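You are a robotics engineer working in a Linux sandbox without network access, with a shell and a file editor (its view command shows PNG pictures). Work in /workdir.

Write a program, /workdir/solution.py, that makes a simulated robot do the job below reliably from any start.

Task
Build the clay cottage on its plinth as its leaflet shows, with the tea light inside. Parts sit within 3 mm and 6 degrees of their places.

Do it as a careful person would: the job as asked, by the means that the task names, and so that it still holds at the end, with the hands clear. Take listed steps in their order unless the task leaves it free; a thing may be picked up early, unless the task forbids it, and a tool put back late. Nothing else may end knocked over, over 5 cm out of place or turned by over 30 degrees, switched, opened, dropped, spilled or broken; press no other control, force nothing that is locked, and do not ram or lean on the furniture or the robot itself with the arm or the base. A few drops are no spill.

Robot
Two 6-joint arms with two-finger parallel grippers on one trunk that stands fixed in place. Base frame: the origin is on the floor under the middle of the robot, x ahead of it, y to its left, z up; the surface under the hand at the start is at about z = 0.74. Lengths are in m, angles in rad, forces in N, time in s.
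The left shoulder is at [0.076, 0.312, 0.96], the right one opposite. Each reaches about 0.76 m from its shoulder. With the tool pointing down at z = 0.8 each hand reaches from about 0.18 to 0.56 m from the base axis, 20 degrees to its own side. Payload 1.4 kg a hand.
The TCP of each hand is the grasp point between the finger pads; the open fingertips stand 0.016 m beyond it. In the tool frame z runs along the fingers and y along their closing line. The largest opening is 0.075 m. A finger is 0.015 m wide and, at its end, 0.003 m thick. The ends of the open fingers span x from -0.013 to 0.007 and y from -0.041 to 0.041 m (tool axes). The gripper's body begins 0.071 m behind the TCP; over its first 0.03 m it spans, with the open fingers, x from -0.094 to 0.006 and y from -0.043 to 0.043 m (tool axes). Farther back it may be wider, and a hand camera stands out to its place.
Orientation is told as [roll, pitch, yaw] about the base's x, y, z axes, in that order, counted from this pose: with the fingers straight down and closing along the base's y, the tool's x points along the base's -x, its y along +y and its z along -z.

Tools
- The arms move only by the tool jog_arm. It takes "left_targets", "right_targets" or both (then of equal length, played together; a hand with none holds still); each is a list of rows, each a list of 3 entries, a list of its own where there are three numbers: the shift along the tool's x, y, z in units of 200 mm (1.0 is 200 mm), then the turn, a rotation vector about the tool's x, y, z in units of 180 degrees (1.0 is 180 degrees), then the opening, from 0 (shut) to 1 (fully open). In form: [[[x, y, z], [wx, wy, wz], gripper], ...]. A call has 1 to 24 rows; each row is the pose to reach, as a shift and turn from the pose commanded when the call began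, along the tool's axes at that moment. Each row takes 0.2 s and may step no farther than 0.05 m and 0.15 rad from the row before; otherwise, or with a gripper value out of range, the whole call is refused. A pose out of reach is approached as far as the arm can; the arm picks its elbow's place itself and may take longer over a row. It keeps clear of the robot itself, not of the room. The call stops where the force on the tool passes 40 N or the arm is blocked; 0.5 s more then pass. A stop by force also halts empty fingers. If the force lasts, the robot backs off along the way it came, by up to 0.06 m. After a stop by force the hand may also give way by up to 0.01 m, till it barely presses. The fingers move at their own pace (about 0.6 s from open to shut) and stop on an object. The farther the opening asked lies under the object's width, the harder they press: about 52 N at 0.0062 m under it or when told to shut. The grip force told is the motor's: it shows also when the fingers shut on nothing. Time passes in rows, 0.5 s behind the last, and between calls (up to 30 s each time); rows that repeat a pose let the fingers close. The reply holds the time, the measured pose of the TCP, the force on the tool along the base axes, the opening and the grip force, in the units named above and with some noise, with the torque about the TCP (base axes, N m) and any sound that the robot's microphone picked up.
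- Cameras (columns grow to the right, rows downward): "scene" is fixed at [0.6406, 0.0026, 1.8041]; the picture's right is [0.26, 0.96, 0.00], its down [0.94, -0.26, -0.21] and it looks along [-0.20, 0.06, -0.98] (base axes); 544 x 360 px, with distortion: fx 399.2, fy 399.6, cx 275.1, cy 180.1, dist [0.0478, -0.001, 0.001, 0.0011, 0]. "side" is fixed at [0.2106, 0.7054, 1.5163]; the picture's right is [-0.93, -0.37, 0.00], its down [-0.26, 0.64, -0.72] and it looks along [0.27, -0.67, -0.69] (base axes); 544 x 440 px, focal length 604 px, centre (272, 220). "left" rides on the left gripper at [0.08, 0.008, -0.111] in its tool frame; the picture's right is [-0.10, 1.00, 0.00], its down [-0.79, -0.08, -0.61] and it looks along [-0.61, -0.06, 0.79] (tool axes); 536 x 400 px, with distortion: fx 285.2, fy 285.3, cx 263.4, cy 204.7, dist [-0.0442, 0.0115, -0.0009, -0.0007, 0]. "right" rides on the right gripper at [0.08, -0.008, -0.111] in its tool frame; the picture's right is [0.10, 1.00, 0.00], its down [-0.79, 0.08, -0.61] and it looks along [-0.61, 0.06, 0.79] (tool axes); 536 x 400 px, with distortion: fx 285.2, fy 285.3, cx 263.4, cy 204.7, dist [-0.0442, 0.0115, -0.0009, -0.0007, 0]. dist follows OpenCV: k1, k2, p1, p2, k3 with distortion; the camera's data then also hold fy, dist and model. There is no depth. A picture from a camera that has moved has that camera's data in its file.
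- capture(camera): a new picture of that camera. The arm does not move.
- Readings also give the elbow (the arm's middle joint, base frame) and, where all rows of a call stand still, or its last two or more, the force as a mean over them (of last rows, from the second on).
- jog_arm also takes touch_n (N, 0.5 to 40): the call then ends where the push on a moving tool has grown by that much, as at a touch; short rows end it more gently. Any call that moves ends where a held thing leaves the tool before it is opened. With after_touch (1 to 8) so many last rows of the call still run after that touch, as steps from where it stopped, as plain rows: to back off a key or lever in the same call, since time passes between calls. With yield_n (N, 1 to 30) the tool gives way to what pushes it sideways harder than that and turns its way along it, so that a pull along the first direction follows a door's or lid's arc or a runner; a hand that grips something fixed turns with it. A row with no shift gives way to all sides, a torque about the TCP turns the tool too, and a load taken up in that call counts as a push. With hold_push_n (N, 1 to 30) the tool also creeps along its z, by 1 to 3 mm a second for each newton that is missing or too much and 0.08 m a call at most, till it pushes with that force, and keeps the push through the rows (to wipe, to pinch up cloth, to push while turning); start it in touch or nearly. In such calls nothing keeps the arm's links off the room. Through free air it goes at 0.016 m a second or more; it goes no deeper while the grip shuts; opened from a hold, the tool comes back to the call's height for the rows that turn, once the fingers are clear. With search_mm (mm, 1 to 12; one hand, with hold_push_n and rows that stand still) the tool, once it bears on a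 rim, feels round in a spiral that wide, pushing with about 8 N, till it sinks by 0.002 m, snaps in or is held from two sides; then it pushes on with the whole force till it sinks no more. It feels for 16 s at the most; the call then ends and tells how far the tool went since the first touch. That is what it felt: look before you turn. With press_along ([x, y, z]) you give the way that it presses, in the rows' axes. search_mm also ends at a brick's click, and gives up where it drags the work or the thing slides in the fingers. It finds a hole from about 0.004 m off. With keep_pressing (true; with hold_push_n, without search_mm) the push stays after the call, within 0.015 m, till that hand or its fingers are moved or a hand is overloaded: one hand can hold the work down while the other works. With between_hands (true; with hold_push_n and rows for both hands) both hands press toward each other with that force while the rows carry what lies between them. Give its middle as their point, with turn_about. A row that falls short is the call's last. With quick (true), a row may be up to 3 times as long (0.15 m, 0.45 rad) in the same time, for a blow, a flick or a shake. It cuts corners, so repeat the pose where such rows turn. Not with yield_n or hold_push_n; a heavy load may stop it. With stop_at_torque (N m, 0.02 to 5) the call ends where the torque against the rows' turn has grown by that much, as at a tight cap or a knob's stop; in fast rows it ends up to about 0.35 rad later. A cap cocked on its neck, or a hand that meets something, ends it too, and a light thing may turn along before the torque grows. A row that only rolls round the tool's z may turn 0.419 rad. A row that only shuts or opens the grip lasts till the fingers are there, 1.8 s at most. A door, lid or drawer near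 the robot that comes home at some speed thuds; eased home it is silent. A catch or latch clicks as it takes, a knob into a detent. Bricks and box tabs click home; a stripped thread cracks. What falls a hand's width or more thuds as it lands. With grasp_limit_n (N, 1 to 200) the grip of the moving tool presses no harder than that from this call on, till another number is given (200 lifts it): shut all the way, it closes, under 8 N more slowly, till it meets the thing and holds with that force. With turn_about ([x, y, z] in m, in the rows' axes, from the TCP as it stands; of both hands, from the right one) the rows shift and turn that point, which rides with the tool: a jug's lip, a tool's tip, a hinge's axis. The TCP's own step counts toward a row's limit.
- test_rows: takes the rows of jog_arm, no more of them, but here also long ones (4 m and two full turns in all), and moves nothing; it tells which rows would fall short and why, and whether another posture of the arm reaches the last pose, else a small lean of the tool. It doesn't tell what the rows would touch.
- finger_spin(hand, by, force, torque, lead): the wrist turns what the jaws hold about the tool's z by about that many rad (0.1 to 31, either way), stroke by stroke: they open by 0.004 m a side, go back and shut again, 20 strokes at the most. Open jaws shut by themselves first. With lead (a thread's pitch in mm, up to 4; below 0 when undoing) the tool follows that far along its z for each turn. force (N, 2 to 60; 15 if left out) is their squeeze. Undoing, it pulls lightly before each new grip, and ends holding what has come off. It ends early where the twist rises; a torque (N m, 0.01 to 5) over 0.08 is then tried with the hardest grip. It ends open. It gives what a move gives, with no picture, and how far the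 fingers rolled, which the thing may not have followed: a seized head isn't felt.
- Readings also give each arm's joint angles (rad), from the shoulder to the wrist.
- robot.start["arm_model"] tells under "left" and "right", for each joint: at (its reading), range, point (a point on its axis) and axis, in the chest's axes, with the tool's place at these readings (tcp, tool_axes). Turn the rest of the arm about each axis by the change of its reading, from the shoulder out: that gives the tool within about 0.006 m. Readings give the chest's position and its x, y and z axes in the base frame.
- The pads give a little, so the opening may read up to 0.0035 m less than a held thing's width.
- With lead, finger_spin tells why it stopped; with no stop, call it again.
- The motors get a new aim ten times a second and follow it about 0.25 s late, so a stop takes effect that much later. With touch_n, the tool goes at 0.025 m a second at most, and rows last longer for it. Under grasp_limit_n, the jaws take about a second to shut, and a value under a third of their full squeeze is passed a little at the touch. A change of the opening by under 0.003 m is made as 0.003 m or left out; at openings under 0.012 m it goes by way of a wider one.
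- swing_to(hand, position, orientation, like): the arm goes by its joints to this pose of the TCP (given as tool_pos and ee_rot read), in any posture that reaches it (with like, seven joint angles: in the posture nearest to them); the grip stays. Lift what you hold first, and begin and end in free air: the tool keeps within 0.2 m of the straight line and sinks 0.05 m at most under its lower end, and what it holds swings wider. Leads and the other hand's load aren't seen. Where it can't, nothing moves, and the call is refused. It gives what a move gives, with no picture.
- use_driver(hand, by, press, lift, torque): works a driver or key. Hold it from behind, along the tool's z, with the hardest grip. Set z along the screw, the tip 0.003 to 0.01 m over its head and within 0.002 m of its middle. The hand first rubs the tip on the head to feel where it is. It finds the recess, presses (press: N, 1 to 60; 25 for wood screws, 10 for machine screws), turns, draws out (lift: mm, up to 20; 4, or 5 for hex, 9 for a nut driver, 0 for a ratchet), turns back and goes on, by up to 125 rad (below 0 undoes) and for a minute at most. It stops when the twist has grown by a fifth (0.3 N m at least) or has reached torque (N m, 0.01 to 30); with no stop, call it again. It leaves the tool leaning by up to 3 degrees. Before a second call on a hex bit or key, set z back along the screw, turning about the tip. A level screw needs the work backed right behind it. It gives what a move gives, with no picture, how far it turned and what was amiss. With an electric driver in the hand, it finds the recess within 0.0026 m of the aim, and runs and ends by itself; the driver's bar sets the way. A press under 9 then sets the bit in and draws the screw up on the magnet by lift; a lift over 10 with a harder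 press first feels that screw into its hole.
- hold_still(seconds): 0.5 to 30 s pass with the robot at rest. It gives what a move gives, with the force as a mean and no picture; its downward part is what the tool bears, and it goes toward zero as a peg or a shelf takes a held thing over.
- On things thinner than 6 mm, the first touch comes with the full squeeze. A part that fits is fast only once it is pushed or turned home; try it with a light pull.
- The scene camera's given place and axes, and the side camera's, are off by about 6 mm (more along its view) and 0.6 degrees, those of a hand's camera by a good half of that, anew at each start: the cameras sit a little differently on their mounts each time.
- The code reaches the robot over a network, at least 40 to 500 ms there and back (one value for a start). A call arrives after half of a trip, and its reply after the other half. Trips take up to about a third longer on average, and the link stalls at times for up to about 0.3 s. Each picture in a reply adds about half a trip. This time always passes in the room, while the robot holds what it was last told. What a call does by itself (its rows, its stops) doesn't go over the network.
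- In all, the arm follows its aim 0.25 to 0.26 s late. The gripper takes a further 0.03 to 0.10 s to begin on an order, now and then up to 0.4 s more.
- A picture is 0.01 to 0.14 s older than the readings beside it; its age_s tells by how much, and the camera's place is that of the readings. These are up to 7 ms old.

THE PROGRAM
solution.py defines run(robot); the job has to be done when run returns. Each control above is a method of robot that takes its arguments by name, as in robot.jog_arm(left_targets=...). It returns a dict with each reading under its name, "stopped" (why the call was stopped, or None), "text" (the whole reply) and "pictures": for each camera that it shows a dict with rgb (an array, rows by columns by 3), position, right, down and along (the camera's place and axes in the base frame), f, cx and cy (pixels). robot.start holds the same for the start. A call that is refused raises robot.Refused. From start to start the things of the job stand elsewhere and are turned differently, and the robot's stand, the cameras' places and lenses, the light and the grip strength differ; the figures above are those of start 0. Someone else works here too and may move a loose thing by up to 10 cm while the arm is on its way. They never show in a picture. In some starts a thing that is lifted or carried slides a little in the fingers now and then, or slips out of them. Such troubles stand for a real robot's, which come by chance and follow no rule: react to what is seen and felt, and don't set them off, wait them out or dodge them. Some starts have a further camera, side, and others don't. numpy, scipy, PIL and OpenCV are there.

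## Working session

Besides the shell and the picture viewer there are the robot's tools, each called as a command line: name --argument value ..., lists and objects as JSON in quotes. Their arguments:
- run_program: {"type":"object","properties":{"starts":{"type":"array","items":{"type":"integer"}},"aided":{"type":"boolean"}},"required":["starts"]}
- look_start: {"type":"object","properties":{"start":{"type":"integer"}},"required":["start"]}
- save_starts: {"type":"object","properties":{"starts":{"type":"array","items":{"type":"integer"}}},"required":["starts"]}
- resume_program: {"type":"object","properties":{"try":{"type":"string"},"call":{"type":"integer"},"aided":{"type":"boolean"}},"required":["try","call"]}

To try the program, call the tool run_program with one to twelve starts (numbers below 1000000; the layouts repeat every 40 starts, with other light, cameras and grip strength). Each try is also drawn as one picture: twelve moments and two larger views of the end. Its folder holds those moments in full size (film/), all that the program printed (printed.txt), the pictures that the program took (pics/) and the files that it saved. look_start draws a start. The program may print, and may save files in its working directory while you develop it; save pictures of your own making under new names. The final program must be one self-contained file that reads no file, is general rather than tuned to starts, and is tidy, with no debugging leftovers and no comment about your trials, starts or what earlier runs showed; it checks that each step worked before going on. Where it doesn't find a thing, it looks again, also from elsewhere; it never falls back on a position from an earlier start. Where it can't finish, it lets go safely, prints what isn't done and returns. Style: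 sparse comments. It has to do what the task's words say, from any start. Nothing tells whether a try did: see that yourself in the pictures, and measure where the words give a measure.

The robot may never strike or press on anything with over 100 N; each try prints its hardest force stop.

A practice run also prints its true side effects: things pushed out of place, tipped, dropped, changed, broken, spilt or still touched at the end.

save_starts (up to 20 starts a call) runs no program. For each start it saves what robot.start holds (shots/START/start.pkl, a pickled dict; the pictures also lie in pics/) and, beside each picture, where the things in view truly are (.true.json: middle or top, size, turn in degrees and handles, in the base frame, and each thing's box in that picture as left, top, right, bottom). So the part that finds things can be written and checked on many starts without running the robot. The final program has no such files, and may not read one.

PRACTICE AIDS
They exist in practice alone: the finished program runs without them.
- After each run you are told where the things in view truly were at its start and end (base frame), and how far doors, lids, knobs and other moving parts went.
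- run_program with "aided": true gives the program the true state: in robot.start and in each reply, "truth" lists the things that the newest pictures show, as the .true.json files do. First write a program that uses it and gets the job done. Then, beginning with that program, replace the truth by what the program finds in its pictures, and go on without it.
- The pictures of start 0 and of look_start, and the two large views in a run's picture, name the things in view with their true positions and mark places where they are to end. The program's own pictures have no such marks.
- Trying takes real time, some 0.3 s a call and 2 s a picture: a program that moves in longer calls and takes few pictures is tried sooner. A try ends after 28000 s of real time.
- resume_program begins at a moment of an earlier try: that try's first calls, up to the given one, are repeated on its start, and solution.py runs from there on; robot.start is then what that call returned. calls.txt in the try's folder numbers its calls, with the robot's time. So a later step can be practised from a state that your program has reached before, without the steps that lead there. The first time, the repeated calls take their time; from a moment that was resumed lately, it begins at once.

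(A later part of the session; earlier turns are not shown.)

```bash
cd /workdir && cat src/e_view.py
```

```text
# ---------------------------------------------------------------- seeing

# Per material: log(red / green) and log(blue / green) against white, and log brightness against the table top.
PALETTE = np.array([(-0.03, 0.04, -2.5, -0.5), (-0.09, -0.22, -0.3, 0.9), (0, 0, -0.1, 1.2), (0.11, -0.2, -0.2, 1.0),
                    (0.55, -0.22, -0.6, 0.9), (-0.5, 0.4, -1.2, 0.6), (0.3, -0.26, -1.2, 0.3), (-0.36, -0.29, -1.4, 0.2),
                    (-0.2, -0.6, -0.7, 0.8), (0.03, -0.04, -0.7, 0.6), (0.22, -0.55, -0.3, 1.0), (-0.01, -0.06, -0.4, 1.2), (-0.17, -0.04, -0.7, 0.4)])


class Match:
    """How well a body's model agrees with a picture."""

    def __init__(self, edges=0, worth=0.0, fit=0.0, pixels=0, fill=0.0):
        self.edges, self.worth, self.fit, self.pixels, self.fill = edges, worth, fit, pixels, fill

    @property
    def good(self):
        return self.edges >= 12 and self.fit > 0.55 and (self.fill > 0.4 or self.pixels < 30)

    @property
    def absent(self):
        return self.edges >= 40 and self.pixels > 150 and self.fit + self.fill / 2 < 0.85 and not self.good


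def support(found):
    """The length of edges that agree, beyond what chance would give."""
    return sum(match.worth * (match.fit - 0.35) for match in found.values() if match.good)


class Trace:
    """A body's edge samples in a picture. Twists are motions of the body along the camera's axes."""

    def __init__(self, view, body):
        self.view, self.body, self.twist, self.fit = view, body, np.zeros(6), 0.0
        i, self.normal, *self.sides, self.worth = view.outline(body)
        to_camera = inv(view.camera.T)
        self.X = app(to_camera @ body.T, body.model.points[i])
        self.uv = view.lens.pixel(self.X)
        self.D = adjoint(to_camera) @ (body.jacobian() - view.camera.jacobian())
        self.prior = self.D @ body.filter.P @ self.D.T
        J = self.motion(self.X)
        self.doubt = np.percentile(np.sqrt(((J @ self.prior) * J).sum(1).clip(0)), 90) if len(i) else 0
        self.reach = np.ceil(np.clip(3 * self.doubt + 1.5, 3, 45))

    def edges(self):
        offset, weight = self.view.crossings(self.uv, self.normal, self.reach, *self.sides)
        if self.body not in self.view.screens:
            weight = weight * ~self.view.lens.pick(self.view.hidden, self.uv[:, None] + offset[..., None] * self.normal[:, None])
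        return offset, weight

    def motion(self, X):
        """How far, in pixels, a twist moves the samples along their normals."""
        along = self.normal * self.view.lens.f
        g = np.c_[along / X[:, 2:], -(along * X[:, :2]).sum(1) / X[:, 2] ** 2]
        return np.c_[g, np.cross(X, g)]

    def expected(self):
        return ((self.view.lens.pixel(app(exp(self.twist), self.X)) - self.uv) * self.normal).sum(1)

    def votes(self, shifts, width):
        step = 1 + len(self.uv) // 200
        offset, weight, normal, worth = (values[::step] for values in (*self.edges, self.normal, self.worth))
        return (weight * np.exp(-0.5 * ((offset - (shifts @ normal.T)[..., None]) / width) ** 2)).max(2) @ worth * step

    def equations(self, width, expected=None):
        """The information and the pull of the edges that lie about where they are expected."""
        (offset, weight), now = self.edges, self.expected()
        odds = weight * np.exp(-0.5 * ((offset - (now if expected is None else expected)[:, None]) / width) ** 2)
        odds /= odds.sum(1, keepdims=True) + 0.08
        trust, J = odds.sum(1), self.motion(app(exp(self.twist), self.X))
        weighted = J.T * (trust * self.worth / (0.8 * width) ** 2)
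        return weighted @ J, weighted @ ((odds * offset).sum(1) / trust.clip(1e-9) - now + J @ self.twist)

    def softened(self, width, expected=None, coarse=False):
        """The same, allowing for the model's own errors."""
        information, pull = self.equations(width, expected)
        about = adjoint(pose(self.X.mean(0)))
        floor = about @ np.diag(np.square(spread(0.08, 0.08) * (1 + 3 * self.X[:, 2].mean()) * (4 if coarse else 1))) @ about.T
        soften = np.linalg.inv(np.eye(6) + information @ floor) / (6 if coarse else 1)
        return soften @ information, soften @ pull

    def judge(self, tolerance):
        offset, weight = self.edges
        self.fit = ((weight > 0.15) & (np.abs(offset - self.expected()[:, None]) < tolerance)).any(1) @ self.worth / self.worth.sum()
        if self.twist @ np.linalg.solve(self.prior + 1e-12 * np.eye(6), self.twist) > 45:
            self.fit = min(self.fit, 0.3)


class View:
    """One picture, and the bodies that are expected in it."""

    def __init__(self, camera, picture, bodies, screens):
        self.camera, self.bodies, self.screens = camera, bodies, screens
        self.lens = Lens(picture)
        self.image = picture['rgb'].astype(np.float32)
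        self.grid = np.stack(np.meshgrid(np.arange(self.lens.w), np.arange(self.lens.h)), -1).astype(np.float32)
        self.flat = cv2.GaussianBlur(self.lens.sample(self.image, self.grid), (0, 0), 0.7)
        self.found, self.shown, self.drawn = collections.defaultdict(Match), [], []
        self.refresh()
        self.balance()

    def refresh(self):
        """Draws the bodies anew if any of them has moved."""
        shown, to_camera = [b for b in self.bodies + self.screens if b.known], inv(self.camera.T)
        drawn = [to_camera @ b.T for b in shown]
        if shown == self.shown and np.allclose(drawn, self.drawn, atol=1e-6):
            return
        self.shown, self.drawn = shown, drawn
        self.near, self.item, self.face = draw(self.lens, [(b.model, T) for b, T in zip(self.shown, self.drawn)])
        self.farthest = cv2.erode(self.near, np.ones((3, 3)))
        self.mat = np.full(self.item.shape, -1, np.int8)
        self.shade = np.ones(self.item.shape, np.float32)
        self.areas = np.bincount(self.item.ravel() + 1, minlength=len(shown) + 1)[1:]
        for k in np.flatnonzero(self.areas):
            body, here = shown[k], self.item == k
            self.mat[here] = body.model.mats[self.face[here]]
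            self.shade[here] = self.shading(body)[self.face[here]]
        self.hidden = cv2.dilate(np.uint8(self.mat == DARK), np.ones((7, 7))) > 0

    @staticmethod
    def shading(body):
        return (0.7 + 0.3 * body.model.normals @ body.T[2, :3]) * np.where(body.model.sunk, 0.6, 1)

    def ground(self, uv, height):
        rays = self.lens.ray(uv) @ self.camera.T[:3, :3].T
        eye = self.camera.T[:3, 3]
        return eye + rays * ((height - eye[2]) / np.minimum(rays[..., 2:], -1e-6))

    @staticmethod
    def tones(rgb):
        level = np.log(rgb.clip(0) + 8)
        return np.stack([level[..., 0] - level[..., 1], level[..., 2] - level[..., 1], level.max(-1)], -1)

    def balance(self):
        """Takes the camera's colour cast and exposure from the bare table top."""
        x, y, _ = np.moveaxis(self.ground(self.grid[::4, ::4], TABLE), -1, 0)
        bare = (self.item[::4, ::4] < 0) & (x > 0.2) & (x < 0.8) & (np.abs(y) < 0.42)
        tones = self.tones(self.flat[::4, ::4][bare])
        few = tones[::1 + len(tones) // 400]
        cloth = self.camera.cloth
        if cloth is None:
            cloth = few[np.argmax(np.exp(-0.5 * (norm((few[:, None] - few) * (1, 1, 0.15)) / 0.03) ** 2).sum(1) * (np.abs(few[:, 2] - 4.9) < 0.7))]
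        for width in 0.08, 0.06, 0.04, 0.04:
            weight = np.exp(-0.5 * (norm(tones[:, :2] - cloth[:2]) / width) ** 2) * (np.abs(tones[:, 2] - cloth[2]) < 0.5)
            cloth = (weight @ tones + 50 * cloth) / (weight.sum() + 50)
        self.camera.cloth = cloth
        self.neutral = np.float32(cloth - (*PALETTE[CLOTH, :2], 0))

    def balanced(self, rgb):
        """Tones without the cast, which itself fades in the highlights."""
        return self.tones(rgb) - self.neutral * (1 - ((rgb[..., 1:2] - 200) / 55).clip(0, 1) * np.float32((0.8, 0.8, 0)))

    def likeness(self, rgb, mat, lenient=1.0):
        """From 0 to 1, how much colours look like a material, be it pale with light or deep in shade."""
        tone, proto = self.balanced(rgb), np.float32(PALETTE[mat])
        hue, size = proto[..., :2], norm(proto[..., :2])
        depth = ((tone[..., :2] * hue).sum(-1) / (size ** 2 + 1e-6)).clip(0.65, 1.6)
        miss = norm(tone[..., :2] - depth[..., None] * hue) / (0.04 + 0.13 * size)
        stray = (tone[..., 2] - tone[..., 2].clip(proto[..., 2], proto[..., 3])) / 0.2
        glare = ((rgb.min(-1) - 225) / 20).clip(0, 1) * (size < 0.1) * (proto[..., 3] > 1)
        return np.maximum(np.exp(-0.5 * (miss ** 2 + (stray / lenient ** 2) ** 2) / lenient ** 2), glare)

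    def outline(self, body):
        """The body's edge samples that should show, with the side on which its face lies and what lies beyond."""
        k = self.shown.index(body)
        model, T, lens = body.model, self.drawn[k], self.lens
        X = app(T, model.points)
        front = ((model.normals @ T[:3, :3].T)[model.sides] * X[:, None]).sum(2) < 0
        uv = lens.pixel(X)
        along = lens.pixel(X + model.spacing * model.tangents @ T[:3, :3].T) - uv
        length = norm(along).clip(1e-9)
        normal = np.c_[along[:, 1], -along[:, 0]] / length[:, None] * np.where(front[:, :1], 1, -1)
        face = np.where(front[:, 0], model.sides[:, 0], model.sides[:, 1])
        ok = (front[:, 0] != front[:, 1]) | (front.all(1) & model.sharp)
        ok &= lens.inside(uv, 5) & (X[:, 2] > 0.02) & (length > 0.25 * model.spacing * lens.f[0] / X[:, 2].clip(0.02))
        ok &= lens.pick(self.farthest, uv) < 1 / (X[:, 2] * 0.985).clip(0.01)
        ok &= lens.pick(self.mat, uv + 1.6 * normal) == model.mats[face]
        beyond = lens.pick(self.mat, uv - 1.6 * normal)
        if body in self.screens:
            ok &= (beyond != DARK) & (model.points[:, 2] > -0.05) & (uv[:, 1] < 0.71 * lens.h)
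        else:
            ok &= ~lens.pick(self.hidden, uv)
        contrast = np.log(self.shading(body)[face] / lens.pick(self.shade, uv - 1.6 * normal))
        crease = beyond == model.mats[face]
        ok &= ~crease | (np.abs(contrast) > 0.2)
        i = np.flatnonzero(ok)
        return i, normal[i], model.mats[face[i]], beyond[i], contrast[i], np.minimum(length[i] / 6, 1) * np.where(crease[i], 0.6, 1)

    def crossings(self, uv, normal, reach, mat, beyond, contrast):
        """Along each normal: the offsets of the likeliest edges in the picture, and their weights."""
        steps = np.arange(-reach - 2.5, reach + 2.6, 0.5)
        lines = uv[:, None] + steps[:, None] * normal[:, None]
        profile = np.mean([self.lens.sample(self.image, lines + w * normal[:, None, ::-1] * (1, -1)) for w in (-1.2, 0, 1.2)], 0)
        slope = gaussian_filter1d(profile, 1.3, axis=1, order=1) * 2
        strength = norm(slope)
        peak = np.zeros_like(strength)
        peak[:, 4:-4] = strength[:, 4:-4] * (strength[:, 4:-4] > strength[:, 3:-5]) * (strength[:, 4:-4] >= strength[:, 5:-3])
        j = np.argsort(-peak, 1)[:, :3 + int(reach) // 5].clip(4, len(steps) - 5)
        row = np.arange(len(uv))[:, None]
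        a, b, c = strength[row, j - 1], strength[row, j], strength[row, j + 1]
        offset = steps[j] + 0.25 * ((a - c) / np.minimum(a - 2 * b + c, -1e-6)).clip(-2, 2)
        inner, outer = (self.likeness(profile[row, j + o], mat[:, None], 1.7) for o in (4, -4))
        polarity = slope[row, j].sum(2) * np.sign(contrast)[:, None] > 0
        darker = profile[row, j + np.where(contrast > 0, -4, 4)[:, None]].max(2) < 0.6 * profile[row, j + np.where(contrast > 0, 4, -4)[:, None]].max(2)
        crease = polarity * np.maximum(inner, outer) * np.maximum(np.minimum(inner, outer), 0.7 * darker)
        border = inner * (1.05 - outer / (outer + inner + 1e-3) * 1.6).clip(0.1, 1)
        weight = np.where((mat == beyond)[:, None], crease, border) * ((peak[row, j] - 3) / 8).clip(0, 1)
        return offset, weight

    def align(self, traces, coarse=False):
        """Draws the models onto the picture's edges together. The filter is told of those that agree, which are returned."""
        filter, starts, widths = self.camera.filter, [None] * len(traces), [max(trace.doubt, 0.8) for trace in traces]
        if coarse:
            reach = max(trace.reach for trace in traces)
            shifts, width = np.array(list(itertools.product(np.linspace(-reach, reach, 21), repeat=2))), max(reach / 8, 1.5)
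            shift = shifts[np.argmax(sum(trace.votes(shifts, width) for trace in traces) * np.exp(-0.1 * (norm(shifts) / reach) ** 2))]
            starts, widths = [trace.normal @ shift for trace in traces], [1.5 * width] * len(traces)
        D = np.concatenate([trace.D for trace in traces])
        prior, finest = D @ filter.P @ D.T, 1.0 if coarse else 0.7
        for widths in np.geomspace(widths, finest, 9):
            informations, pulls = zip(*map(Trace.softened, traces, widths, starts))
            twists = prior @ np.linalg.solve(np.eye(len(D)) + block_diag(*informations) @ prior, np.concatenate(pulls))
            for trace, twist in zip(traces, twists.reshape(-1, 6)):
                trace.twist = twist
            starts = [None] * len(traces)
        for trace in traces:
            trace.judge(1.6 if coarse else 1.1)
        agreeing = [trace for trace in traces if trace.fit > (0.4 if coarse else 0.55)]
        if agreeing:
            informations, pulls = zip(*[trace.softened(finest, None, coarse) for trace in agreeing])
            filter.update(np.concatenate([trace.D for trace in agreeing]), block_diag(*informations), np.concatenate(pulls))
        return agreeing

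    def fill(self, body):
        """How many pixels the body should cover, and the share of them that have its colours."""
        here = cv2.erode(np.uint8(self.item == self.shown.index(body)), np.ones((3, 3))) > 0
        rows, columns = np.nonzero(here & (~self.hidden | (body in self.screens)) & (self.shade > 0.5))
        if not len(rows):
            return 0, 0.0
        few = np.s_[rows[::1 + len(rows) // 800], columns[::1 + len(rows) // 800]]
        return len(rows), np.mean(self.likeness(self.flat[few], self.mat[few], 1.5) > 0.25)

    def match(self, bodies):
        """Fits bodies to the picture: coarsely, one group after another, while their places are in doubt, then all at once."""
        before, rounds, drawn, lost = self.camera.filter.state(), collections.Counter(), set(), []
        while True:
            self.refresh()
            traces = [Trace(self, body) for body in bodies if body not in [trace.body for trace in lost] and self.pixels(body)]
            traces = [trace for trace in traces if len(trace.uv) >= 12]
            groups = collections.defaultdict(list)
            for trace in traces:
                if trace.reach > 7 and rounds[trace.body] < 2:
                    groups[trace.body.root].append(trace)
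            if not groups:
                break
            group = max(groups.values(), key=lambda group: sum(trace.worth.sum() for trace in group))
            rounds.update(trace.body for trace in group)
            agreeing = self.align(group, coarse=True)
            drawn.update(trace.body for trace in agreeing)
            lost += [] if agreeing else group
        if traces:
            self.align(traces)
        found = {trace.body: Match(len(trace.uv), trace.worth.sum(), trace.fit, *self.fill(trace.body)) for trace in traces + lost}
        misled = [body for body in drawn if body in found and not found[body].good]
        if misled:
            self.camera.filter.restore(before)
            found.update(self.match([body for body in bodies if body not in misled]))
        return found

    def explain(self, bodies, suspects, enough=0.8):
        """Fits bodies, and tries for each suspect that fits poorly the changes that are given for it, each with the proof that it needs."""
        filter = self.camera.filter
        before = filter.state()
        best, after = self.match(bodies), filter.state()
        for group, changes in suspects:
            kept, bar = before, 0
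            for proof, change in changes:
                matches = [best[body] for body in group if body in best]
                worth = sum(match.worth for match in matches)
                if sum(match.edges for match in matches) < 20 or sum(match.worth * match.fit for match in matches) > enough * worth:
                    break
                filter.restore(before)
                change()
                changed, found = filter.state(), self.match(bodies)
                needed = proof * max(0.12 * worth, 6)
                if support(found) - needed > support(best) - bar:
                    best, after, kept, bar = found, filter.state(), changed, needed
            before = kept
        filter.restore(after)
        self.found.update(best)

    def pixels(self, body):
        return self.areas[self.shown.index(body)] if body in self.shown else 0

    def cloth(self):
        red, blue, _ = np.moveaxis(self.balanced(self.flat), -1, 0)
        return (self.likeness(self.flat, CLOTH, 1.3) > 0.3) & (red < -0.11) & (red < blue - 0.06)

    def table_top(self):
        """The outline of the table, as far as the picture shows it."""
        _, labels, stats, _ = cv2.connectedComponentsWithStats(cv2.morphologyEx(np.uint8(self.cloth()), cv2.MORPH_OPEN, np.ones((3, 3))))
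        areas = stats[1:, cv2.CC_STAT_AREA]
        rows, columns = np.nonzero(np.isin(labels, 1 + np.flatnonzero(areas > 0.08 * areas.max())))
        points = self.ground(np.c_[columns, rows], TABLE)[:, :2]
        points = points[norm(points) < 1.3]
        return points[ConvexHull(points).vertices]

    def over(self, outline):
        """The pixels in which the inside of an outline on the table would show."""
        equations = ConvexHull(outline).equations
        coarse = (self.ground(self.grid[::2, ::2], TABLE)[..., :2] @ equations[:, :2].T + equations[:, 2]).max(-1) < 0
        return cv2.resize(np.uint8(coarse), None, fx=2, fy=2, interpolation=cv2.INTER_NEAREST)[:self.lens.h, :self.lens.w] > 0

    def search(self, group, attitudes, unseen, floor):
        """Tries a group of models in each attitude on each patch of its main colour. Returns the best score and pose."""
        model = group[0][0]
        main, pad = model.mats[0], 300
        mats = {mat for member, _ in group for mat in member.mats}
        like = {mat: self.likeness(self.flat, mat, 1.15 if mat == main else 1.6) for mat in mats}
        patches = cv2.morphologyEx(np.uint8((like[main] > 0.4) & ~unseen), cv2.MORPH_CLOSE, np.ones((3, 3)))
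        level = np.log(self.flat.max(-1) + 8)
        like['sunk'] = ((cv2.dilate(level, np.ones((7, 7))) - level) / 0.5).clip(0, 1)
        like['around'] = 0.4 * like[main] + 0.5 * (1 - self.likeness(self.flat, CLOTH, 2)) * (self.item < 0)
        like = {key: np.pad(np.float32(np.where(unseen, 0.3, image)), pad, constant_values=0.3) for key, image in like.items()}
        _, _, stats, centres = cv2.connectedComponentsWithStats(patches)
        to_camera, best = inv(self.camera.T), (0.0, None)
        for (_, _, width, height, area), centre in zip(stats[1:], centres[1:]):
            ground = floor(self.ground(centre, TABLE + 0.015))
            size = model.radius * self.lens.f[0] / app(to_camera, self.ground(centre, ground))[2]
            if not max(0.2 * size ** 2, 12) < area < 12 * size ** 2:
                continue
            reach = int(min(0.5 * size + 0.5 * max(max(width, height) - 2 * size, 0) + 3, 90))
            for R in attitudes:
                verts = model.verts @ R.T
                lift = ground - verts[:, 2].min()
                middle = pose(R=R) @ pose(model.middle * (1, 1, 0))
                middle[2, 3] = verts[:, 2].mean()
                T = pose(self.ground(centre, lift + middle[2, 3]) - middle[:3, 3], R)
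                score, shift = self.correlate([(m, to_camera @ T @ local) for m, local in group], like, pad, reach)
                if score > best[0]:
                    uv = self.lens.pixel(app(to_camera, T[:3, 3]))
                    best = score, pose(self.ground(uv + shift, T[2, 3]), R)
        return best

    def correlate(self, items, like, pad, reach):
        """The best shift of a drawing on the maps of likeness, and its score."""
        _, item, face = draw(self.lens, items)
        x, y, w, h = cv2.boundingRect(np.uint8(item >= 0))
        if np.sum(item >= 0) < 40:
            return 0.0, None
        rim = int(np.clip(0.06 * max(w, h), 4, 12))
        item, face = (np.pad(image[y:y + h, x:x + w], rim, constant_values=-1) for image in (item, face))
        mat, sunk = np.full(item.shape, -1), np.zeros(item.shape, bool)
        for k, (model, _) in enumerate(items):
            mat[item == k], sunk[item == k] = model.mats[face[item == k]], model.sunk[face[item == k]]
        masks = {'sunk': sunk, **{key: (mat == key) & ~sunk for key in np.unique(mat[mat >= 0])}}
        window = np.s_[y + pad - rim - reach:y + pad + h + rim + reach, x + pad - rim - reach:x + pad + w + rim + reach]

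        def mean(key, mask):
            return cv2.matchTemplate(like[key][window], np.float32(mask), cv2.TM_CCORR) / max(mask.sum(), 1)

        weights = {key: np.sqrt(mask.sum()) * (0.4 if key == 'sunk' else 1) for key, mask in masks.items() if mask.sum() > 16}
        score = sum(weight * mean(key, masks[key]) for key, weight in weights.items()) / max(sum(weights.values()), 1)
        inner, outer = (cv2.dilate(np.uint8(item >= 0), np.ones((2 * r + 1,) * 2)) for r in (1, rim))
        _, top, _, at = cv2.minMaxLoc(np.float32(score - mean('around', outer - inner)))
        return top, np.array(at) - reach

    def blobs(self, unseen, width):
        """Patches on the table of at least that width: their outlines, and the shares of white and of dark in them."""
        size = 2 * int(width / 2 * self.lens.f[0] / (self.camera.T[2, 3] - TABLE)) + 1
        other = np.uint8(~self.cloth() & ~unseen)
        other = cv2.morphologyEx(other, cv2.MORPH_CLOSE, np.ones((3, 3)))
        count, labels = cv2.connectedComponents(cv2.morphologyEx(other, cv2.MORPH_OPEN, cv2.getStructuringElement(cv2.MORPH_ELLIPSE, (size, size))))
        for k in range(1, count):
            rows, columns = np.nonzero(labels == k)
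            points = np.float32(self.ground(np.c_[columns, rows], TABLE)[:, :2] / MM)
            outline = cv2.approxPolyDP(cv2.convexHull(points), 3, True)[:, 0]
            if len(outline) > 2:
                yield outline, *(np.mean(self.likeness(self.flat[rows, columns], mat, 1.5) > 0.4) for mat in (WHITE, DARK))

    def leaflets(self, unseen):
        """Wedges for the leaflets, which lean back from a foot that faces the robot."""
        cloth = self.cloth()
        for outline, white, _ in self.blobs(unseen, 0.07):
            if white < 0.45 or cv2.contourArea(outline) < 6000:
                continue
            sides = np.roll(outline, -1, 0) - outline
            k = np.argmax(-sides[:, 1] * (sides[:, 1] / norm(sides)) ** 4)
            T = spot(*outline[k], TABLE / MM, np.arctan2(sides[k, 0], -sides[k, 1]) / DEG)
            x, y, _ = app(inv(T), np.c_[outline * MM, np.full(len(outline), TABLE)]).T / MM
            ends = np.array([y[x < 60].min(), y[x < 60].max()])
            beyond = self.lens.pixel(app(inv(self.camera.T) @ T, np.array([(10, ends[0] - 25, 0), (10, ends[1] + 25, 0)]) * MM))
            hidden = ~(self.lens.inside(beyond, 0) & self.lens.pick(cloth, beyond))
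            ends += np.array([-1, 1]) * (10 + hidden * max(420 - np.ptp(ends), 0))
            yield Block(Model().plate([(0, 0), (200, 0), (146, 265), (140, 265)], np.ptp(ends), WHITE).done(100, 25), T @ spot(0, ends.mean(), 0))

    def clutter(self, unseen, width):
        """Blocks for whatever else stands on the table; dark and white things are taken for tall ones."""
        return [Block(Model().prism(outline, 0, 75 if max(white, dark) > 0.4 else 35, CLOTH).done(100, 20), pose((0, 0, TABLE)))
                for outline, white, dark in self.blobs(unseen, width)]
```

```bash
cd /workdir && cat src/d_world.py; for s in 192 177 167 163 175; do echo == $s; grep -nE -B4 "TROUBLE" runs/038_start$s/log.txt | cut -c1-190 | head -n 34; done
```

```text
# ---------------------------------------------------------------- what is known, and how well

def spread(shift, angle):
    """Six standard deviations from millimetres and degrees, each one number or three."""
    return np.r_[np.ones(3) * shift * MM, np.ones(3) * angle * DEG]


class Filter:
    """The joint covariance of all errors. Each owner folds corrections into its own values."""

    def __init__(self):
        self.P = np.zeros((0, 0))
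        self.owners = []

    def allot(self, owner, sd):
        first = len(self.P)
        self.P = np.pad(self.P, (0, len(sd)))
        self.P[first:, first:] = np.diag(np.square(sd))
        self.owners.append(owner)
        return slice(first, len(self.P))

    def fade(self, at, keep, sd):
        self.P[at] *= np.reshape(keep, (-1, 1))
        self.P[:, at] *= keep
        self.P[at, at] += np.diag(np.square(sd))

    def update(self, D, information, pull):
        PD = self.P @ D.T
        gain = PD @ np.linalg.inv(np.eye(len(D)) + information @ D @ PD)
        self.P -= gain @ information @ PD.T
        self.P = (self.P + self.P.T) / 2
        step = gain @ pull
        for owner in self.owners:
            owner.correct(step[owner.at])

    def state(self):
        return self.P.copy(), [dict(vars(owner)) for owner in self.owners]

    def restore(self, state):
        self.P = state[0].copy()
        for owner, values in zip(self.owners, state[1]):
            vars(owner).update(values)


class Frame:
    """A camera or a body, placed relative to what carries it."""

    def __init__(self, filter, name, model=None):
        self.filter, self.name, self.model = filter, name, model
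        self.kind = name.rstrip(' 12')
        self.parent = self.local = self.last_seen = self.cloth = None
        self.at = filter.allot(self, np.zeros(6))

    @property
    def known(self):
        return self.local is not None and (self.parent is None or self.parent.known)

    @property
    def T(self):
        return self.local if self.parent is None else self.parent.T @ self.local

    @property
    def root(self):
        return self.parent.root if isinstance(self.parent, Frame) else self

    def jacobian(self):
        J = np.zeros((6, len(self.filter.P))) if self.parent is None else self.parent.jacobian()
        J[:, self.at] += adjoint(self.T)
        return J

    def correct(self, step):
        if self.local is not None:
            self.local = self.local @ exp(step)

    def put(self, parent, local, sd):
        self.parent, self.local = parent, local
        self.filter.fade(self.at, 0, np.zeros(6))
        self.loosen(sd)

    def lose(self):
        self.last_seen = self.T[:3, 3] if self.known else self.last_seen
        self.parent = self.local = None

    def hand_to(self, parent, sd):
        self.put(parent, self.T if parent is None else inv(parent.T) @ self.T, sd)

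    def loosen(self, sd):
        """Adds doubt along the frame's own axes, or along those of the tool that holds it.

        A held crown can roll any way, whereas a plate stays flat on the pads."""
        A = np.diag(sd)
        if self.model and isinstance(self.parent, Tool):
            flat = (1, 0.5, 1, 0.3, 1, 0.3) if self.kind in PLATES else 1
            A = adjoint(inv(self.local)) * (np.r_[sd[:3], [sd[3:].max()] * 3] if self.kind in TREES else sd * flat)
        if self.kind in ROUND:
            A[5] = 0
        self.filter.P[self.at, self.at] += A @ A.T

    def seen_at(self, T, camera, sd):
        D = adjoint(inv(self.T)) @ (self.jacobian() - camera.jacobian())
        self.filter.update(D, np.diag(sd ** -2), log(inv(self.T) @ T) / sd ** 2)


class Tool:
    """Where a hand truly is: each joint's reading plus a learnt error and a wandering slack."""

    # Per joint: offset, two terms of the angle, sag under load, play under load, play by direction, slack.
    PRIOR = np.array([[28, 16, 18, 45, 35, 45], [20, 25, 20, 20, 15, 10], [15, 15, 15, 10, 10, 5], [0, 2, 3, 10, 10, 5],
                      [0, 0, 0, 5, 4, 5], [3, 1, 1, 2, 2, 2], [2, 2, 2.5, 3, 3, 3]]) * 1e-3
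    USUAL = np.array([0.2, 0.6, 1.4, 1.1, 1.57, 0])
    USUAL_LOAD = np.array([0, 9.0, 6.0, 0, 0, 0])
    known = True

    def __init__(self, filter, s, reading):
        self.filter, self.s = filter, s
        self.at = filter.allot(self, self.PRIOR.ravel())
        self.reading, self.direction = reading, np.zeros(6)
        self.forget()

    def forget(self):
        self.errors, self.untried = np.zeros_like(self.PRIOR), True
        self.filter.fade(self.at, 0, self.PRIOR.ravel())
        self.read(self.reading)

    def terms(self, q, direction):
        load = gravity_torques(self.s, links(self.s, q))
        return np.array([np.ones(6), np.sin(q - self.USUAL), 1 - np.cos(q - self.USUAL), load - self.USUAL_LOAD,
                         np.tanh(load / 0.05), direction, np.ones(6)])

    def read(self, reading):
        travel = reading - self.reading
        keep = np.exp(-np.abs(travel) / 0.15 - norm(travel) / 0.6 - 0.02)
        self.errors = np.r_[self.errors[:-1], self.errors[-1:] * keep]
        self.filter.fade(slice(self.at.stop - 6, self.at.stop), keep, self.PRIOR[-1] * np.sqrt(1 - keep ** 2))
        self.direction = np.clip(self.direction + travel / 0.005, -1, 1)
        self.reading, self.basis = reading, self.terms(reading, self.direction)
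        self.correct(0 * self.PRIOR.ravel())

    def correct(self, step):
        self.errors = self.errors + step.reshape(-1, 6)
        self.q = self.reading + (self.errors * self.basis).sum(0)
        *self.joints, self.T = links(self.s, self.q)

    def jacobian(self):
        axes = np.array([F[:3, :3] @ axis for F, axis in zip(self.joints, joint_axes(self.s))])
        screws = np.c_[np.cross([F[:3, 3] for F in self.joints], axes), axes].T
        J = np.zeros((6, len(self.filter.P)))
        J[:, self.at] = (screws[:, None] * self.basis).reshape(6, -1)
        return J

    def loosen(self, times=3):
        self.filter.fade(slice(self.at.stop - 6, self.at.stop), 1, times * self.PRIOR[-1])

    def solve(self, T):
        """True joint angles for poses, and how far their readings would stay from any limit and from full stretch."""
        q = solve_joints(self.s, T)
        read = q - self.errors[0] - self.errors[1] * np.sin(q - self.USUAL) - self.errors[2] * (1 - np.cos(q - self.USUAL))
        bend = np.minimum(q, read)[..., 2] - CRANK
        stretch = np.minimum(bend - 0.24, UPPER[3] - read[..., 3] + 0.5 * (bend - 0.6))
        return q, np.min([np.minimum(read - LOWER, UPPER - read).min(-1), stretch, np.sin(read[..., 4]) - 0.3], 0)

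    def readings_for(self, postures):
        """What the joints will read as they truly pass through these postures."""
        errors, last, direction, readings = self.errors.copy(), self.q, self.direction, []
        for q in postures:
            errors[-1] *= np.exp(-np.abs(q - last) / 0.15 - norm(q - last) / 0.6)
            direction, last = np.clip(direction + (q - last) / 0.005, -1, 1), q
            readings.append(q - (errors * self.terms(q - self.q + self.reading, direction)).sum(0))
        return np.array(readings)
== 192
292- 822   #170 R to[-23.1 -1.6 -12.9 -0.0 -1.0 0.1] lag[ 1.8 -0.2  5.7] r2:341/0.65/0.98
293- 825   #171 R to[0.3 0.0 1.5 -0.2 -0.3 -0.0] lag[ 2.5 -0.5  5. ] r2:266/0.71/0.97
294- 828   SHUT r2 [ 0.5 -0.1  2.8] [ 3.6 -4.4  5.9]
295- 831   OPEN r2 [ 0.7 -1.1  3.4] [-0.8  0.7 -5.1]
296: 834 TROUBLE in grasp the fingers missed the roof
--
306- 876   #174 R to[-74.9 3.1 -51.4 1.6 -6.6 -2.6] lag[-1.   1.2  1.9]
307- 879   #175 R to[-28.0 3.5 -27.6 -0.3 0.5 0.8] lag[-2.  -0.4 -0. ] r2:343/0.73/0.96 MOVED r2[2.2 -2.1 -0.3 -0.0 0.4 0.4]
308- 881   #176 R to[-13.5 2.5 -17.4 0.1 0.4 0.5] lag[ 0.4 -0.1  3.9] r2:335/0.72/0.98 MOVED r2[3.9 -4.5 0.0 0.1 0.0 0.2]
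309- 883 TEXT stopped in row 3 (right hand): the force on the tool passed its limit at 40 N (the readings are from after the stop); the commanded pose is now the measured one ["right joints 
310: 883 TROUBLE in grasp the right arm was stopped
--
344- 974   #188 R to[-18.3 1.7 -13.9 -0.4 -0.1 -0.0] lag[0.5 0.9 3.9] r2:214/0.77/0.91
345- 976   #189 R to[-2.7 0.8 1.1 -0.2 -0.0 0.1] lag[1.1 2.6 3.3] r2:155/0.57/0.84
346- 977   #190 R to[-0.2 0.6 2.3 -0.1 -0.2 -0.1] lag[ 1.2  0.6 -3.9] r2:151/0.52/0.83
347- 979   #191 R to[-7.8 0.2 -0.2 -0.0 -0.5 0.2] lag[3.  1.6 2.3] r2:160/0.64/0.85
348: 979 TROUBLE in grasp the right hand does not get round the roof
== 177
76- 328   #45 R   PL:759/0.98/1.00 SB:395/0.86/1.00 gD:290/0.28/1.00 gW:360/0.10/0.97
77- 328 GRASP doorway gable left cost 0.6 pitch 15 [562. 314. 744.] take [ 0.  0. 68.]
78- 335   #46 L to[-9.1 21.7 -44.3 11.2 -0.3 -3.4] lag[-0.9  1.6  1.5] PL:472/0.95/1.00 SB:345/0.96/1.00 gD:328/0.85/1.00 gW:260/0.29/0.67 MOVED gD[1.9 0.0 0.2 11.4 0.1 -0.1]
79- 338   #47 L to[-12.8 13.5 -44.4 -1.1 -0.5 0.3] lag[ 1.8  1.4 -1.5] PL:467/0.96/1.00 SB:353/0.92/1.00 gD:240/0.82/1.00 gW:229/0.10/0.24
80: 342 TROUBLE in grasp the left hand came down on something
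--
87- 398   #50 R   PL:885/0.94/1.00 SB:373/0.92/1.00 gD:88/0.59/0.98 gW:359/0.15/0.91
88- 398 GRASP doorway gable left cost 0.3 pitch 15 [563. 312. 744.] take [ 0.  0. 68.]
89- 403   #51 L to[-9.8 -9.1 -47.2 0.2 -0.2 -0.0] lag[ 1.8 -1.7  1.5] SB:152/0.97/1.00 gD:117/0.96/1.00
90- 404   #52 L to[-11.1 -10.3 -46.8 0.4 0.3 -0.2] lag[ 2.4 -0.5  0.6] SB:152/0.97/1.00 gD:124/0.97/1.00
91: 408 TROUBLE in grasp the left hand came down on something
--
125- 515 GRASP window gable left cost 0.5 pitch 30 [573. 209. 744.] take [ 0.  0. 68.]
126- 523   #73 L to[-17.0 -5.1 -51.0 9.4 -0.1 -5.0] lag[-0.5  3.8  2.5] PL:617/0.95/1.00 SB:137/1.00/1.00 gW:230/0.93/0.92 MOVED gW[1.6 0.1 0.2 10.8 -0.0 0.4]
127- 525   #74 L to[-23.0 10.8 -40.5 -0.2 -0.1 0.3] lag[ 0.8  1.8 -1. ] PL:600/0.95/1.00 SB:112/1.00/1.00 gW:238/0.92/1.00
128- 528   #75 L to[-19.3 9.7 -23.1 -0.9 -1.0 0.9] lag[ 4.9 -1.3 11.2] PL:579/0.95/1.00 SB:116/1.00/1.00 gW:235/0.92/0.99
129: 531 TROUBLE in grasp the left hand came down on something
--
139- 571   #79 R   PL:528/0.97/1.00 SB:415/0.95/1.00 gW:174/0.79/0.98
140- 571 GRASP window gable left cost 0.3 pitch 15 [573. 207. 744.] take [ 0.  0. 68.]
141- 573   #80 L to[-11.2 8.6 -45.1 0.3 0.1 -0.2] lag[-0.8  0.5  0.5] PL:538/0.93/1.00 SB:141/0.95/1.00 gW:253/0.91/0.98
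142- 574   #81 L to[-11.7 10.3 -45.1 -0.1 0.1 0.1] lag[1.1 1.5 3.3] PL:536/0.93/1.00 SB:138/0.98/1.00 gW:290/0.83/0.98
143: 578 TROUBLE in grasp the left hand came down on something
== 167
35- 176   #21 R   PL:949/0.95/1.00 tea:146/0.97/1.00
36- 176 GRASP tea light left cost 0.1 pitch 7 [330. 177. 740.] take [-1.  1. 23.]
37- 180   #22 L to[-12.3 0.9 -96.6 0.6 -0.1 0.1] lag[-0.1  0.  -0.5] PL:417/0.94/1.00 tea:160/0.95/0.99
38- 184   #23 L to[-4.4 0.3 -43.3 0.2 0.2 -0.1] lag[1.5 0.5 1.7] PL:240/0.96/1.00 tea:161/0.00/0.00
39: 184 TROUBLE in grasp the tea light is not where it was
--
76- 342   #46 R to[-38.6 1.2 -24.9 0.1 0.0 -0.2] lag[ 1.  -2.2  3.3] SB:127/0.99/1.00 gW:181/0.67/0.98
77- 345   #47 R to[-20.4 2.5 -3.8 1.0 -2.7 0.1] lag[ 0.2 -1.5  3. ] SB:182/0.96/1.00 gW:272/0.87/0.99 MOVED gW[13.5 0.3 -0.5 -0.8 -3.0 0.7]
78- 350   #48 R to[24.6 11.8 -6.9 -2.6 5.9 2.0] lag[ -7.5  -2.9 -12.9] SB:234/0.70/1.00 gW:104/0.30/0.93 MOVED gW[-13.6 -0.5 1.2 0.8 3.3 -0.4]
79- 354   #49 R to[4.3 2.1 2.6 -0.7 0.2 0.4] lag[ 0.1 -1.1 -7. ] SB:188/0.10/0.85 gW:220/0.33/0.76 w1:154/0.14/0.97 w2:208/0.24/0.83
80: 361 TROUBLE in grasp the right hand came down on something
--
87- 426   #52 L   PL:816/0.96/1.00 SB:59/0.97/1.00
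88- 426 GRASP window gable right cost 3.0 pitch 60 [575. 126. 744.] take [ 0.  0. 68.]
89- 437   #53 R to[-44.5 -1.9 -26.4 3.3 -6.0 -5.2] lag[-0.9 -2.3  4.5] SB:100/0.93/1.00 gW:172/0.70/1.00
90- 441   #54 R to[-42.2 5.4 -25.8 -0.6 -0.3 -0.6] lag[ 0.3 -1.7 10.9] SB:121/0.29/0.98 gW:133/0.39/0.64 w1:228/0.11/0.24 w2:175/0.13/0.70 fen:150/0.01/0.61
91: 441 TROUBLE in grasp the window gable is not where it was
== 163
63- 314   #39 R   PL:713/0.95/0.99 tea:148/0.96/1.00 fen:207/0.51/1.00
64- 314 GRASP tea light left cost 0.1 pitch 8 [391. 183. 740.] take [-1. -1. 23.]
65- 322   #40 L to[-14.3 -1.3 -94.6 0.1 -0.2 0.1] lag[0.8 1.3 2.6] PL:699/0.90/1.00 tea:163/0.91/0.99
66- 324   #41 L to[-4.9 0.3 -44.7 -0.2 0.0 -0.3] lag[ 2.2 -1.3  2.9] PL:500/0.94/1.00 tea:158/0.00/0.00
67: 324 TROUBLE in grasp the tea light is not where it was
--
216- 793   #138 L at[-1.4 2.0 12.7 8.0 0.2 0.4] lag[-0.2  1.1 -1.9] PL:173/0.92/1.00 w1:18/1.00/0.89
217- 803   #139 R at[-1.0 2.1 7.6 0.8 0.5 0.1]  PL:607/0.94/1.00 w1:108/0.70/0.98
218- 803   #140 L at[-0.8 1.5 7.2 0.7 -0.0 0.1] lag[1.  1.6 1.3] PL:195/0.88/1.00
219- 803   FEEL w1 0/-1/8 (-1.4 -2.1 12.1 t0.2 l8.0) (0.5 1.3 5.5 t-0.2 l7.7) (-0.2 -2.1 7.2 t-0.0 l0.7) seen (-0.8 -1.5 7.2 t-0.0 l0.7) pl 0.0
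220: 808 TROUBLE in insert the wall does not go into its place
--
389-1252   #239 R to[0.6 0.5 -1.5 0.0 -0.1 0.0] lag[ 1.3 -0.6  5.7] PL:167/0.99/0.99 r1:271/0.70/0.97
390-1255   SHUT r1 [ 0.1 -1.9  0.9] [ 0.5  0.9 -0.2]
391-1255   gripped 19.0 of 20.0
392-1257 TEXT stopped in row 5 (right hand): the held thing left the tool; the commanded pose is now the measured one ["right joints allow a turn about the tool's z of: [0.175, -1.047]", 'st
393:1257 TROUBLE in advance the roof slipped out of the fingers
--
456-1398 SLIDE roof 2 [ 693. -273.] 94 by [78. 45.] 0
457-1398 SLIDE roof 2 [ 693. -273.] 94 by [90.  0.] 0
458-1398 NUDGE roof 2 [ 693. -273.  739.] 94
459-1398 RELAY roof 2
460:1398 TROUBLE in relay_plan no grasp brings the roof to its place
--
488-1439 SLIDE roof 2 [ 694. -273.] 95 by [78. 45.] 0
489-1439 SLIDE roof 2 [ 694. -273.] 95 by [90.  0.] 0
490-1439 NUDGE roof 2 [ 694. -273.  739.] 95
491-1439 RELAY roof 2
492:1439 TROUBLE in relay_plan no grasp brings the roof to its place
== 175
48- 223   #30 L   PL:942/0.96/1.00 tea:45/0.84/1.00
49- 223   #31 R  lag[-1.3  0.3 -3.1] PL:87/1.00/1.00 tea:102/0.74/0.99
50- 230   #32 L at[-0.4 0.5 18.2 -0.2 0.0 0.0]  PL:761/0.94/1.00 tea:48/0.87/1.00
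51- 230   #33 R at[-0.9 0.2 18.5 -0.1 -0.1 0.1] lag[-0.5  3.2  3.1] PL:676/0.88/1.00 tea:100/0.88/1.00
52: 230 TROUBLE in place the tea light sits badly in the fingers
--
163- 529   #104 R   PL:634/0.97/1.00 w1:87/0.62/0.98
164- 529   #105 L  lag[ 0.7  1.4 -2.8] PL:182/0.89/1.00 w1:84/0.91/0.96
165- 532   #106 R at[-2.8 1.4 80.4 0.2 -0.1 -0.4]  PL:634/0.97/1.00 w1:73/0.93/0.99
166- 532   #107 L at[-0.9 1.1 79.5 0.2 -0.8 -0.3] lag[ 0.2 -0.4  3.6] PL:173/0.94/1.00 w1:60/0.83/0.96
167: 532 TROUBLE in place the wall sits badly in the fingers
```

```bash
cd /workdir && sed -n 36,75p runs/038_start175/log.txt | cut -c1-170; sed -n 150,200p runs/038_start175/log.txt | cut -c1-170
```

```text
 174   #23 R   PL:749/0.93/1.00 MOVED PL[2.4 0.8 0.4 -0.0 -0.0 -0.4]
 174   found plinth [389. -28. 754.] -66
 196   #24 L   PL:939/0.97/1.00 tea:150/0.93/0.98
 196 GRASP tea light right cost 1.0 pitch 45 [674. -72. 740.] take [-7. -2. 20.]
 205   #25 R to[-69.5 4.0 -70.6 -0.2 0.1 0.0] lag[-2.   0.2  2. ] tea:85/0.97/0.98
 208   #26 R to[-31.9 -0.6 -32.7 0.1 0.1 0.2] lag[-0.4  2.6  5.2] tea:144/0.99/0.99
 209   #27 R to[-13.6 -0.0 -15.0 -0.0 0.1 -0.0] lag[-0.5  0.5  2.6] tea:146/0.97/0.99
 210   #28 R to[-1.2 0.1 0.2 0.1 -0.5 0.0] lag[0.  0.7 3.8] tea:140/0.87/0.99
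 212   SHUT tea [ 0.   0.3 -1.4] [-1.8 -0.6 -3.1]
 212   gripped 36.4 of 38.0
 216   #29 R  lag[-0.9  2.  -2.5] tea:103/0.61/0.97
 216 PLACE tea light in hand [-0.3 -0.0 4.0 -0.3 1.2 -0.0] pitch 45
 223   #30 L   PL:942/0.96/1.00 tea:45/0.84/1.00
 223   #31 R  lag[-1.3  0.3 -3.1] PL:87/1.00/1.00 tea:102/0.74/0.99
 230   #32 L at[-0.4 0.5 18.2 -0.2 0.0 0.0]  PL:761/0.94/1.00 tea:48/0.87/1.00
 230   #33 R at[-0.9 0.2 18.5 -0.1 -0.1 0.1] lag[-0.5  3.2  3.1] PL:676/0.88/1.00 tea:100/0.88/1.00
 230 TROUBLE in place the tea light sits badly in the fingers
 240 LOCATE plinth True
 246   #34 L   PL:898/0.91/1.00
 246   found plinth [389. -29. 754.] -66
 246 RELAY tea light
 253   #35 L   PL:928/0.95/1.00 tea:12/0.87/1.00
 253 PLACE tea light in hand [0.1 0.0 -0.0 0.0 -0.0 -0.0] pitch 46
 256   #36 L   PL:934/0.92/1.00 tea:49/0.92/1.00
 256   #37 R  lag[-1.4  0.8  3.2] tea:102/0.59/0.96
 263   #38 L   PL:747/0.88/1.00 tea:47/0.90/1.00
 263   #39 R  lag[-0.6  1.6  3.6] PL:175/1.00/1.00 tea:103/0.78/0.95
 263 INSERT tea light 8
 266   #40 L   PL:649/0.89/1.00 tea:44/1.00/1.00
 266   #41 R  lag[-0.8  0.4  3. ] PL:204/0.98/1.00 tea:103/0.75/0.93
 270   #42 L   PL:547/0.87/1.00 tea:42/0.97/1.00
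 270   #43 R  lag[-0.3  1.2  1.7] PL:215/0.98/1.00 tea:103/0.76/0.91
 270   FEEL tea 19/1/0 (1.2 0.6 9.7 t-0.6 l-0.0) (3.7 0.8 0.9 t-0.9 l-0.4) seen (3.9 2.0 2.7 t-1.4 l-0.5) pl 0.0
 270 IN tea 8 1
 273   OPEN tea [ 0.3 -0.5 -0.6] [-0.1  1.2  0.4]
 276   #44 L   PL:924/0.93/1.00 tea:149/0.96/0.99
 276   #45 R to[-73.9 0.0 -70.3 -0.5 0.5 0.4] lag[-1.6 -0.2 -5.1] tea:84/0.94/0.99
 276 DONE tea light [93.9 74.9 -7.9 0.3 -0.8 3.7] False
 309   #46 R   PL:988/0.96/1.00 tea:148/0.99/0.99
 309 GRASP tea light left cost 0.2 pitch 7 [502.  40. 741.] take [ 1.  1. 23.]
 480 DONE window gable [0.2 0.1 0.1 0.1 -0.1 -0.0] True
 495   #96 R   PL:629/0.96/1.00 SB:548/0.91/1.00 w1:104/0.89/0.99
 495 GRASP wall 1 left cost 2.1 pitch 30 [519. 250. 746.] take [ 0.  0. 52.]
 502   #97 L to[-33.0 3.8 -55.8 -0.5 -0.3 0.2] lag[1.3 1.5 2.6] PL:337/0.95/1.00 SB:355/0.96/1.00 w1:162/0.85/0.97
 504   #98 L to[-24.0 1.9 -39.2 -0.2 -0.2 0.4] lag[2.2 0.4 4.1] PL:329/0.95/1.00 SB:367/0.95/1.00 w1:198/0.78/0.95
 506   #99 L to[-11.7 -0.2 -17.8 0.2 -0.2 -0.0] lag[ 1.2 -0.7  3.7] PL:297/0.97/1.00 SB:406/0.96/1.00 w1:200/0.73/0.97
 509   #100 L to[4.2 1.9 -6.1 -1.8 -2.6 -2.0] lag[ 1.3 -0.9  1.9] PL:222/0.96/1.00 SB:467/0.94/1.00 w1:186/0.81/0.98 MOVED w1[4.1 -2.3 -5.5 -0.7 2.6 -2.6]
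 512   #101 L to[-0.3 0.6 -2.4 0.1 -0.7 0.4] lag[1.5 1.4 3.3] PL:224/0.97/1.00 SB:421/0.94/1.00 w1:155/0.65/0.98
 514   #102 L to[0.3 1.1 -1.6 -0.0 -0.0 0.1] lag[1.6 2.8 1.5] PL:217/0.96/1.00 SB:434/0.94/1.00 w1:153/0.68/0.99 w2:137/0.54/0.96
 518   SHUT w1 [0.6 0.1 1.2] [-0.3 -0.1  0.2]
 518   gripped 7.0 of 8.0
 521   #103 L  lag[-0.5  1.5 -4.9] PL:384/0.93/1.00 w1:101/0.73/0.98 MOVED w1[0.6 -0.2 2.3 -0.0 -2.0 0.4]
 521 PLACE wall 1 in hand [1.2 -0.2 -0.3 -0.0 -1.9 0.4] pitch 30
 529   #104 R   PL:634/0.97/1.00 w1:87/0.62/0.98
 529   #105 L  lag[ 0.7  1.4 -2.8] PL:182/0.89/1.00 w1:84/0.91/0.96
 532   #106 R at[-2.8 1.4 80.4 0.2 -0.1 -0.4]  PL:634/0.97/1.00 w1:73/0.93/0.99
 532   #107 L at[-0.9 1.1 79.5 0.2 -0.8 -0.3] lag[ 0.2 -0.4  3.6] PL:173/0.94/1.00 w1:60/0.83/0.96
 532 TROUBLE in place the wall sits badly in the fingers
 539 LOCATE plinth True
 547   #108 R   PL:578/0.93/1.00
 547   found plinth [389. -31. 754.] -66
 547 LOCATE doorway gable True
 552   #109 R at[-0.0 0.2 -0.1 0.1 -0.1 -0.1]  PL:646/0.93/1.00 gD:346/0.92/0.98
 552   found doorway gable [371. -40. 746.] -66
 552 LOCATE window gable True
 552   #110 R at[-0.1 0.3 -0.1 0.2 -0.2 -0.2]  PL:651/0.93/1.00 gW:351/0.85/0.95
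 552   found window gable [430. -13. 746.] -67
 552 RELAY wall 1
 579   #111 R at[-2.3 1.7 80.1 0.4 -0.6 -0.3]  PL:580/0.93/1.00 w1:175/0.90/1.00
 579 PLACE wall 1 in hand [0.0 0.0 -0.0 0.0 0.0 0.0] pitch 27
 584   #112 R   PL:580/0.95/1.00 w1:147/0.96/1.00
 584   #113 L  lag[ 0.1  0.5 -1.4] PL:652/0.89/1.00 w1:112/0.79/1.00
 590   #114 R   PL:583/0.95/1.00 w1:106/0.92/1.00
 590   #115 L  lag[2.2 0.6 1.8] PL:585/0.93/1.00 w1:108/0.92/1.00
 590 INSERT wall 1 8
 591   #116 R   PL:585/0.95/1.00 w1:102/0.94/1.00
 591   #117 L  lag[2.5 0.2 2.8] PL:588/0.95/1.00 w1:104/0.91/1.00
 594   #118 R   PL:580/0.95/1.00 w1:95/0.89/1.00
 594   #119 L  lag[1.9 0.4 0.6] PL:546/0.92/1.00 w1:110/0.92/1.00
 594   FEEL w1 0/1/0 (0.2 1.0 8.1 t-0.5 l0.2) (4.1 0.8 -1.0 t-0.5 l-0.0) seen (5.7 1.4 -0.4 t-1.0 l-0.1) pl 0.1
 594 IN w1 8 1
 597   OPEN w1 [-0.3 -0.1  0. ] [ 0.1 -0.4 -0. ]
 599   #120 R   PL:581/0.95/1.00 w1:282/0.83/1.00
 599   #121 L to[-39.6 0.2 -63.2 -0.3 -1.5 -0.3] lag[ 1.7  0.1 -1.4] PL:585/0.84/1.00 w1:186/0.85/1.00
 599 DONE wall 1 [47.4 123.4 -6.2 0.2 -0.6 -60.0] False
 621   #122 R   PL:667/0.96/1.00 w1:279/0.86/1.00
 621 GRASP wall 1 left cost 2.2 pitch 30 [381. 136. 739.] take [ 0.  0. 52.]
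 623   #123 L to[-36.0 1.5 -59.4 -0.2 -0.0 -0.1] lag[ 1.5  0.3 -0.5] PL:592/0.89/1.00 w1:191/0.82/1.00
 624   #124 L to[-22.3 0.4 -38.5 0.2 0.1 0.1] lag[2.3 0.6 2.3] PL:575/0.92/1.00 w1:207/0.89/1.00
 625   #125 L to[-10.4 0.3 -19.3 0.1 0.3 0.1] lag[2.  0.2 2.7] PL:589/0.94/1.00 w1:224/0.85/1.00
 627   #126 L to[-0.4 0.6 0.1 -0.1 0.1 0.0] lag[ 2.3 -0.1  2.6] PL:512/0.97/1.00 w1:210/0.85/0.99
```

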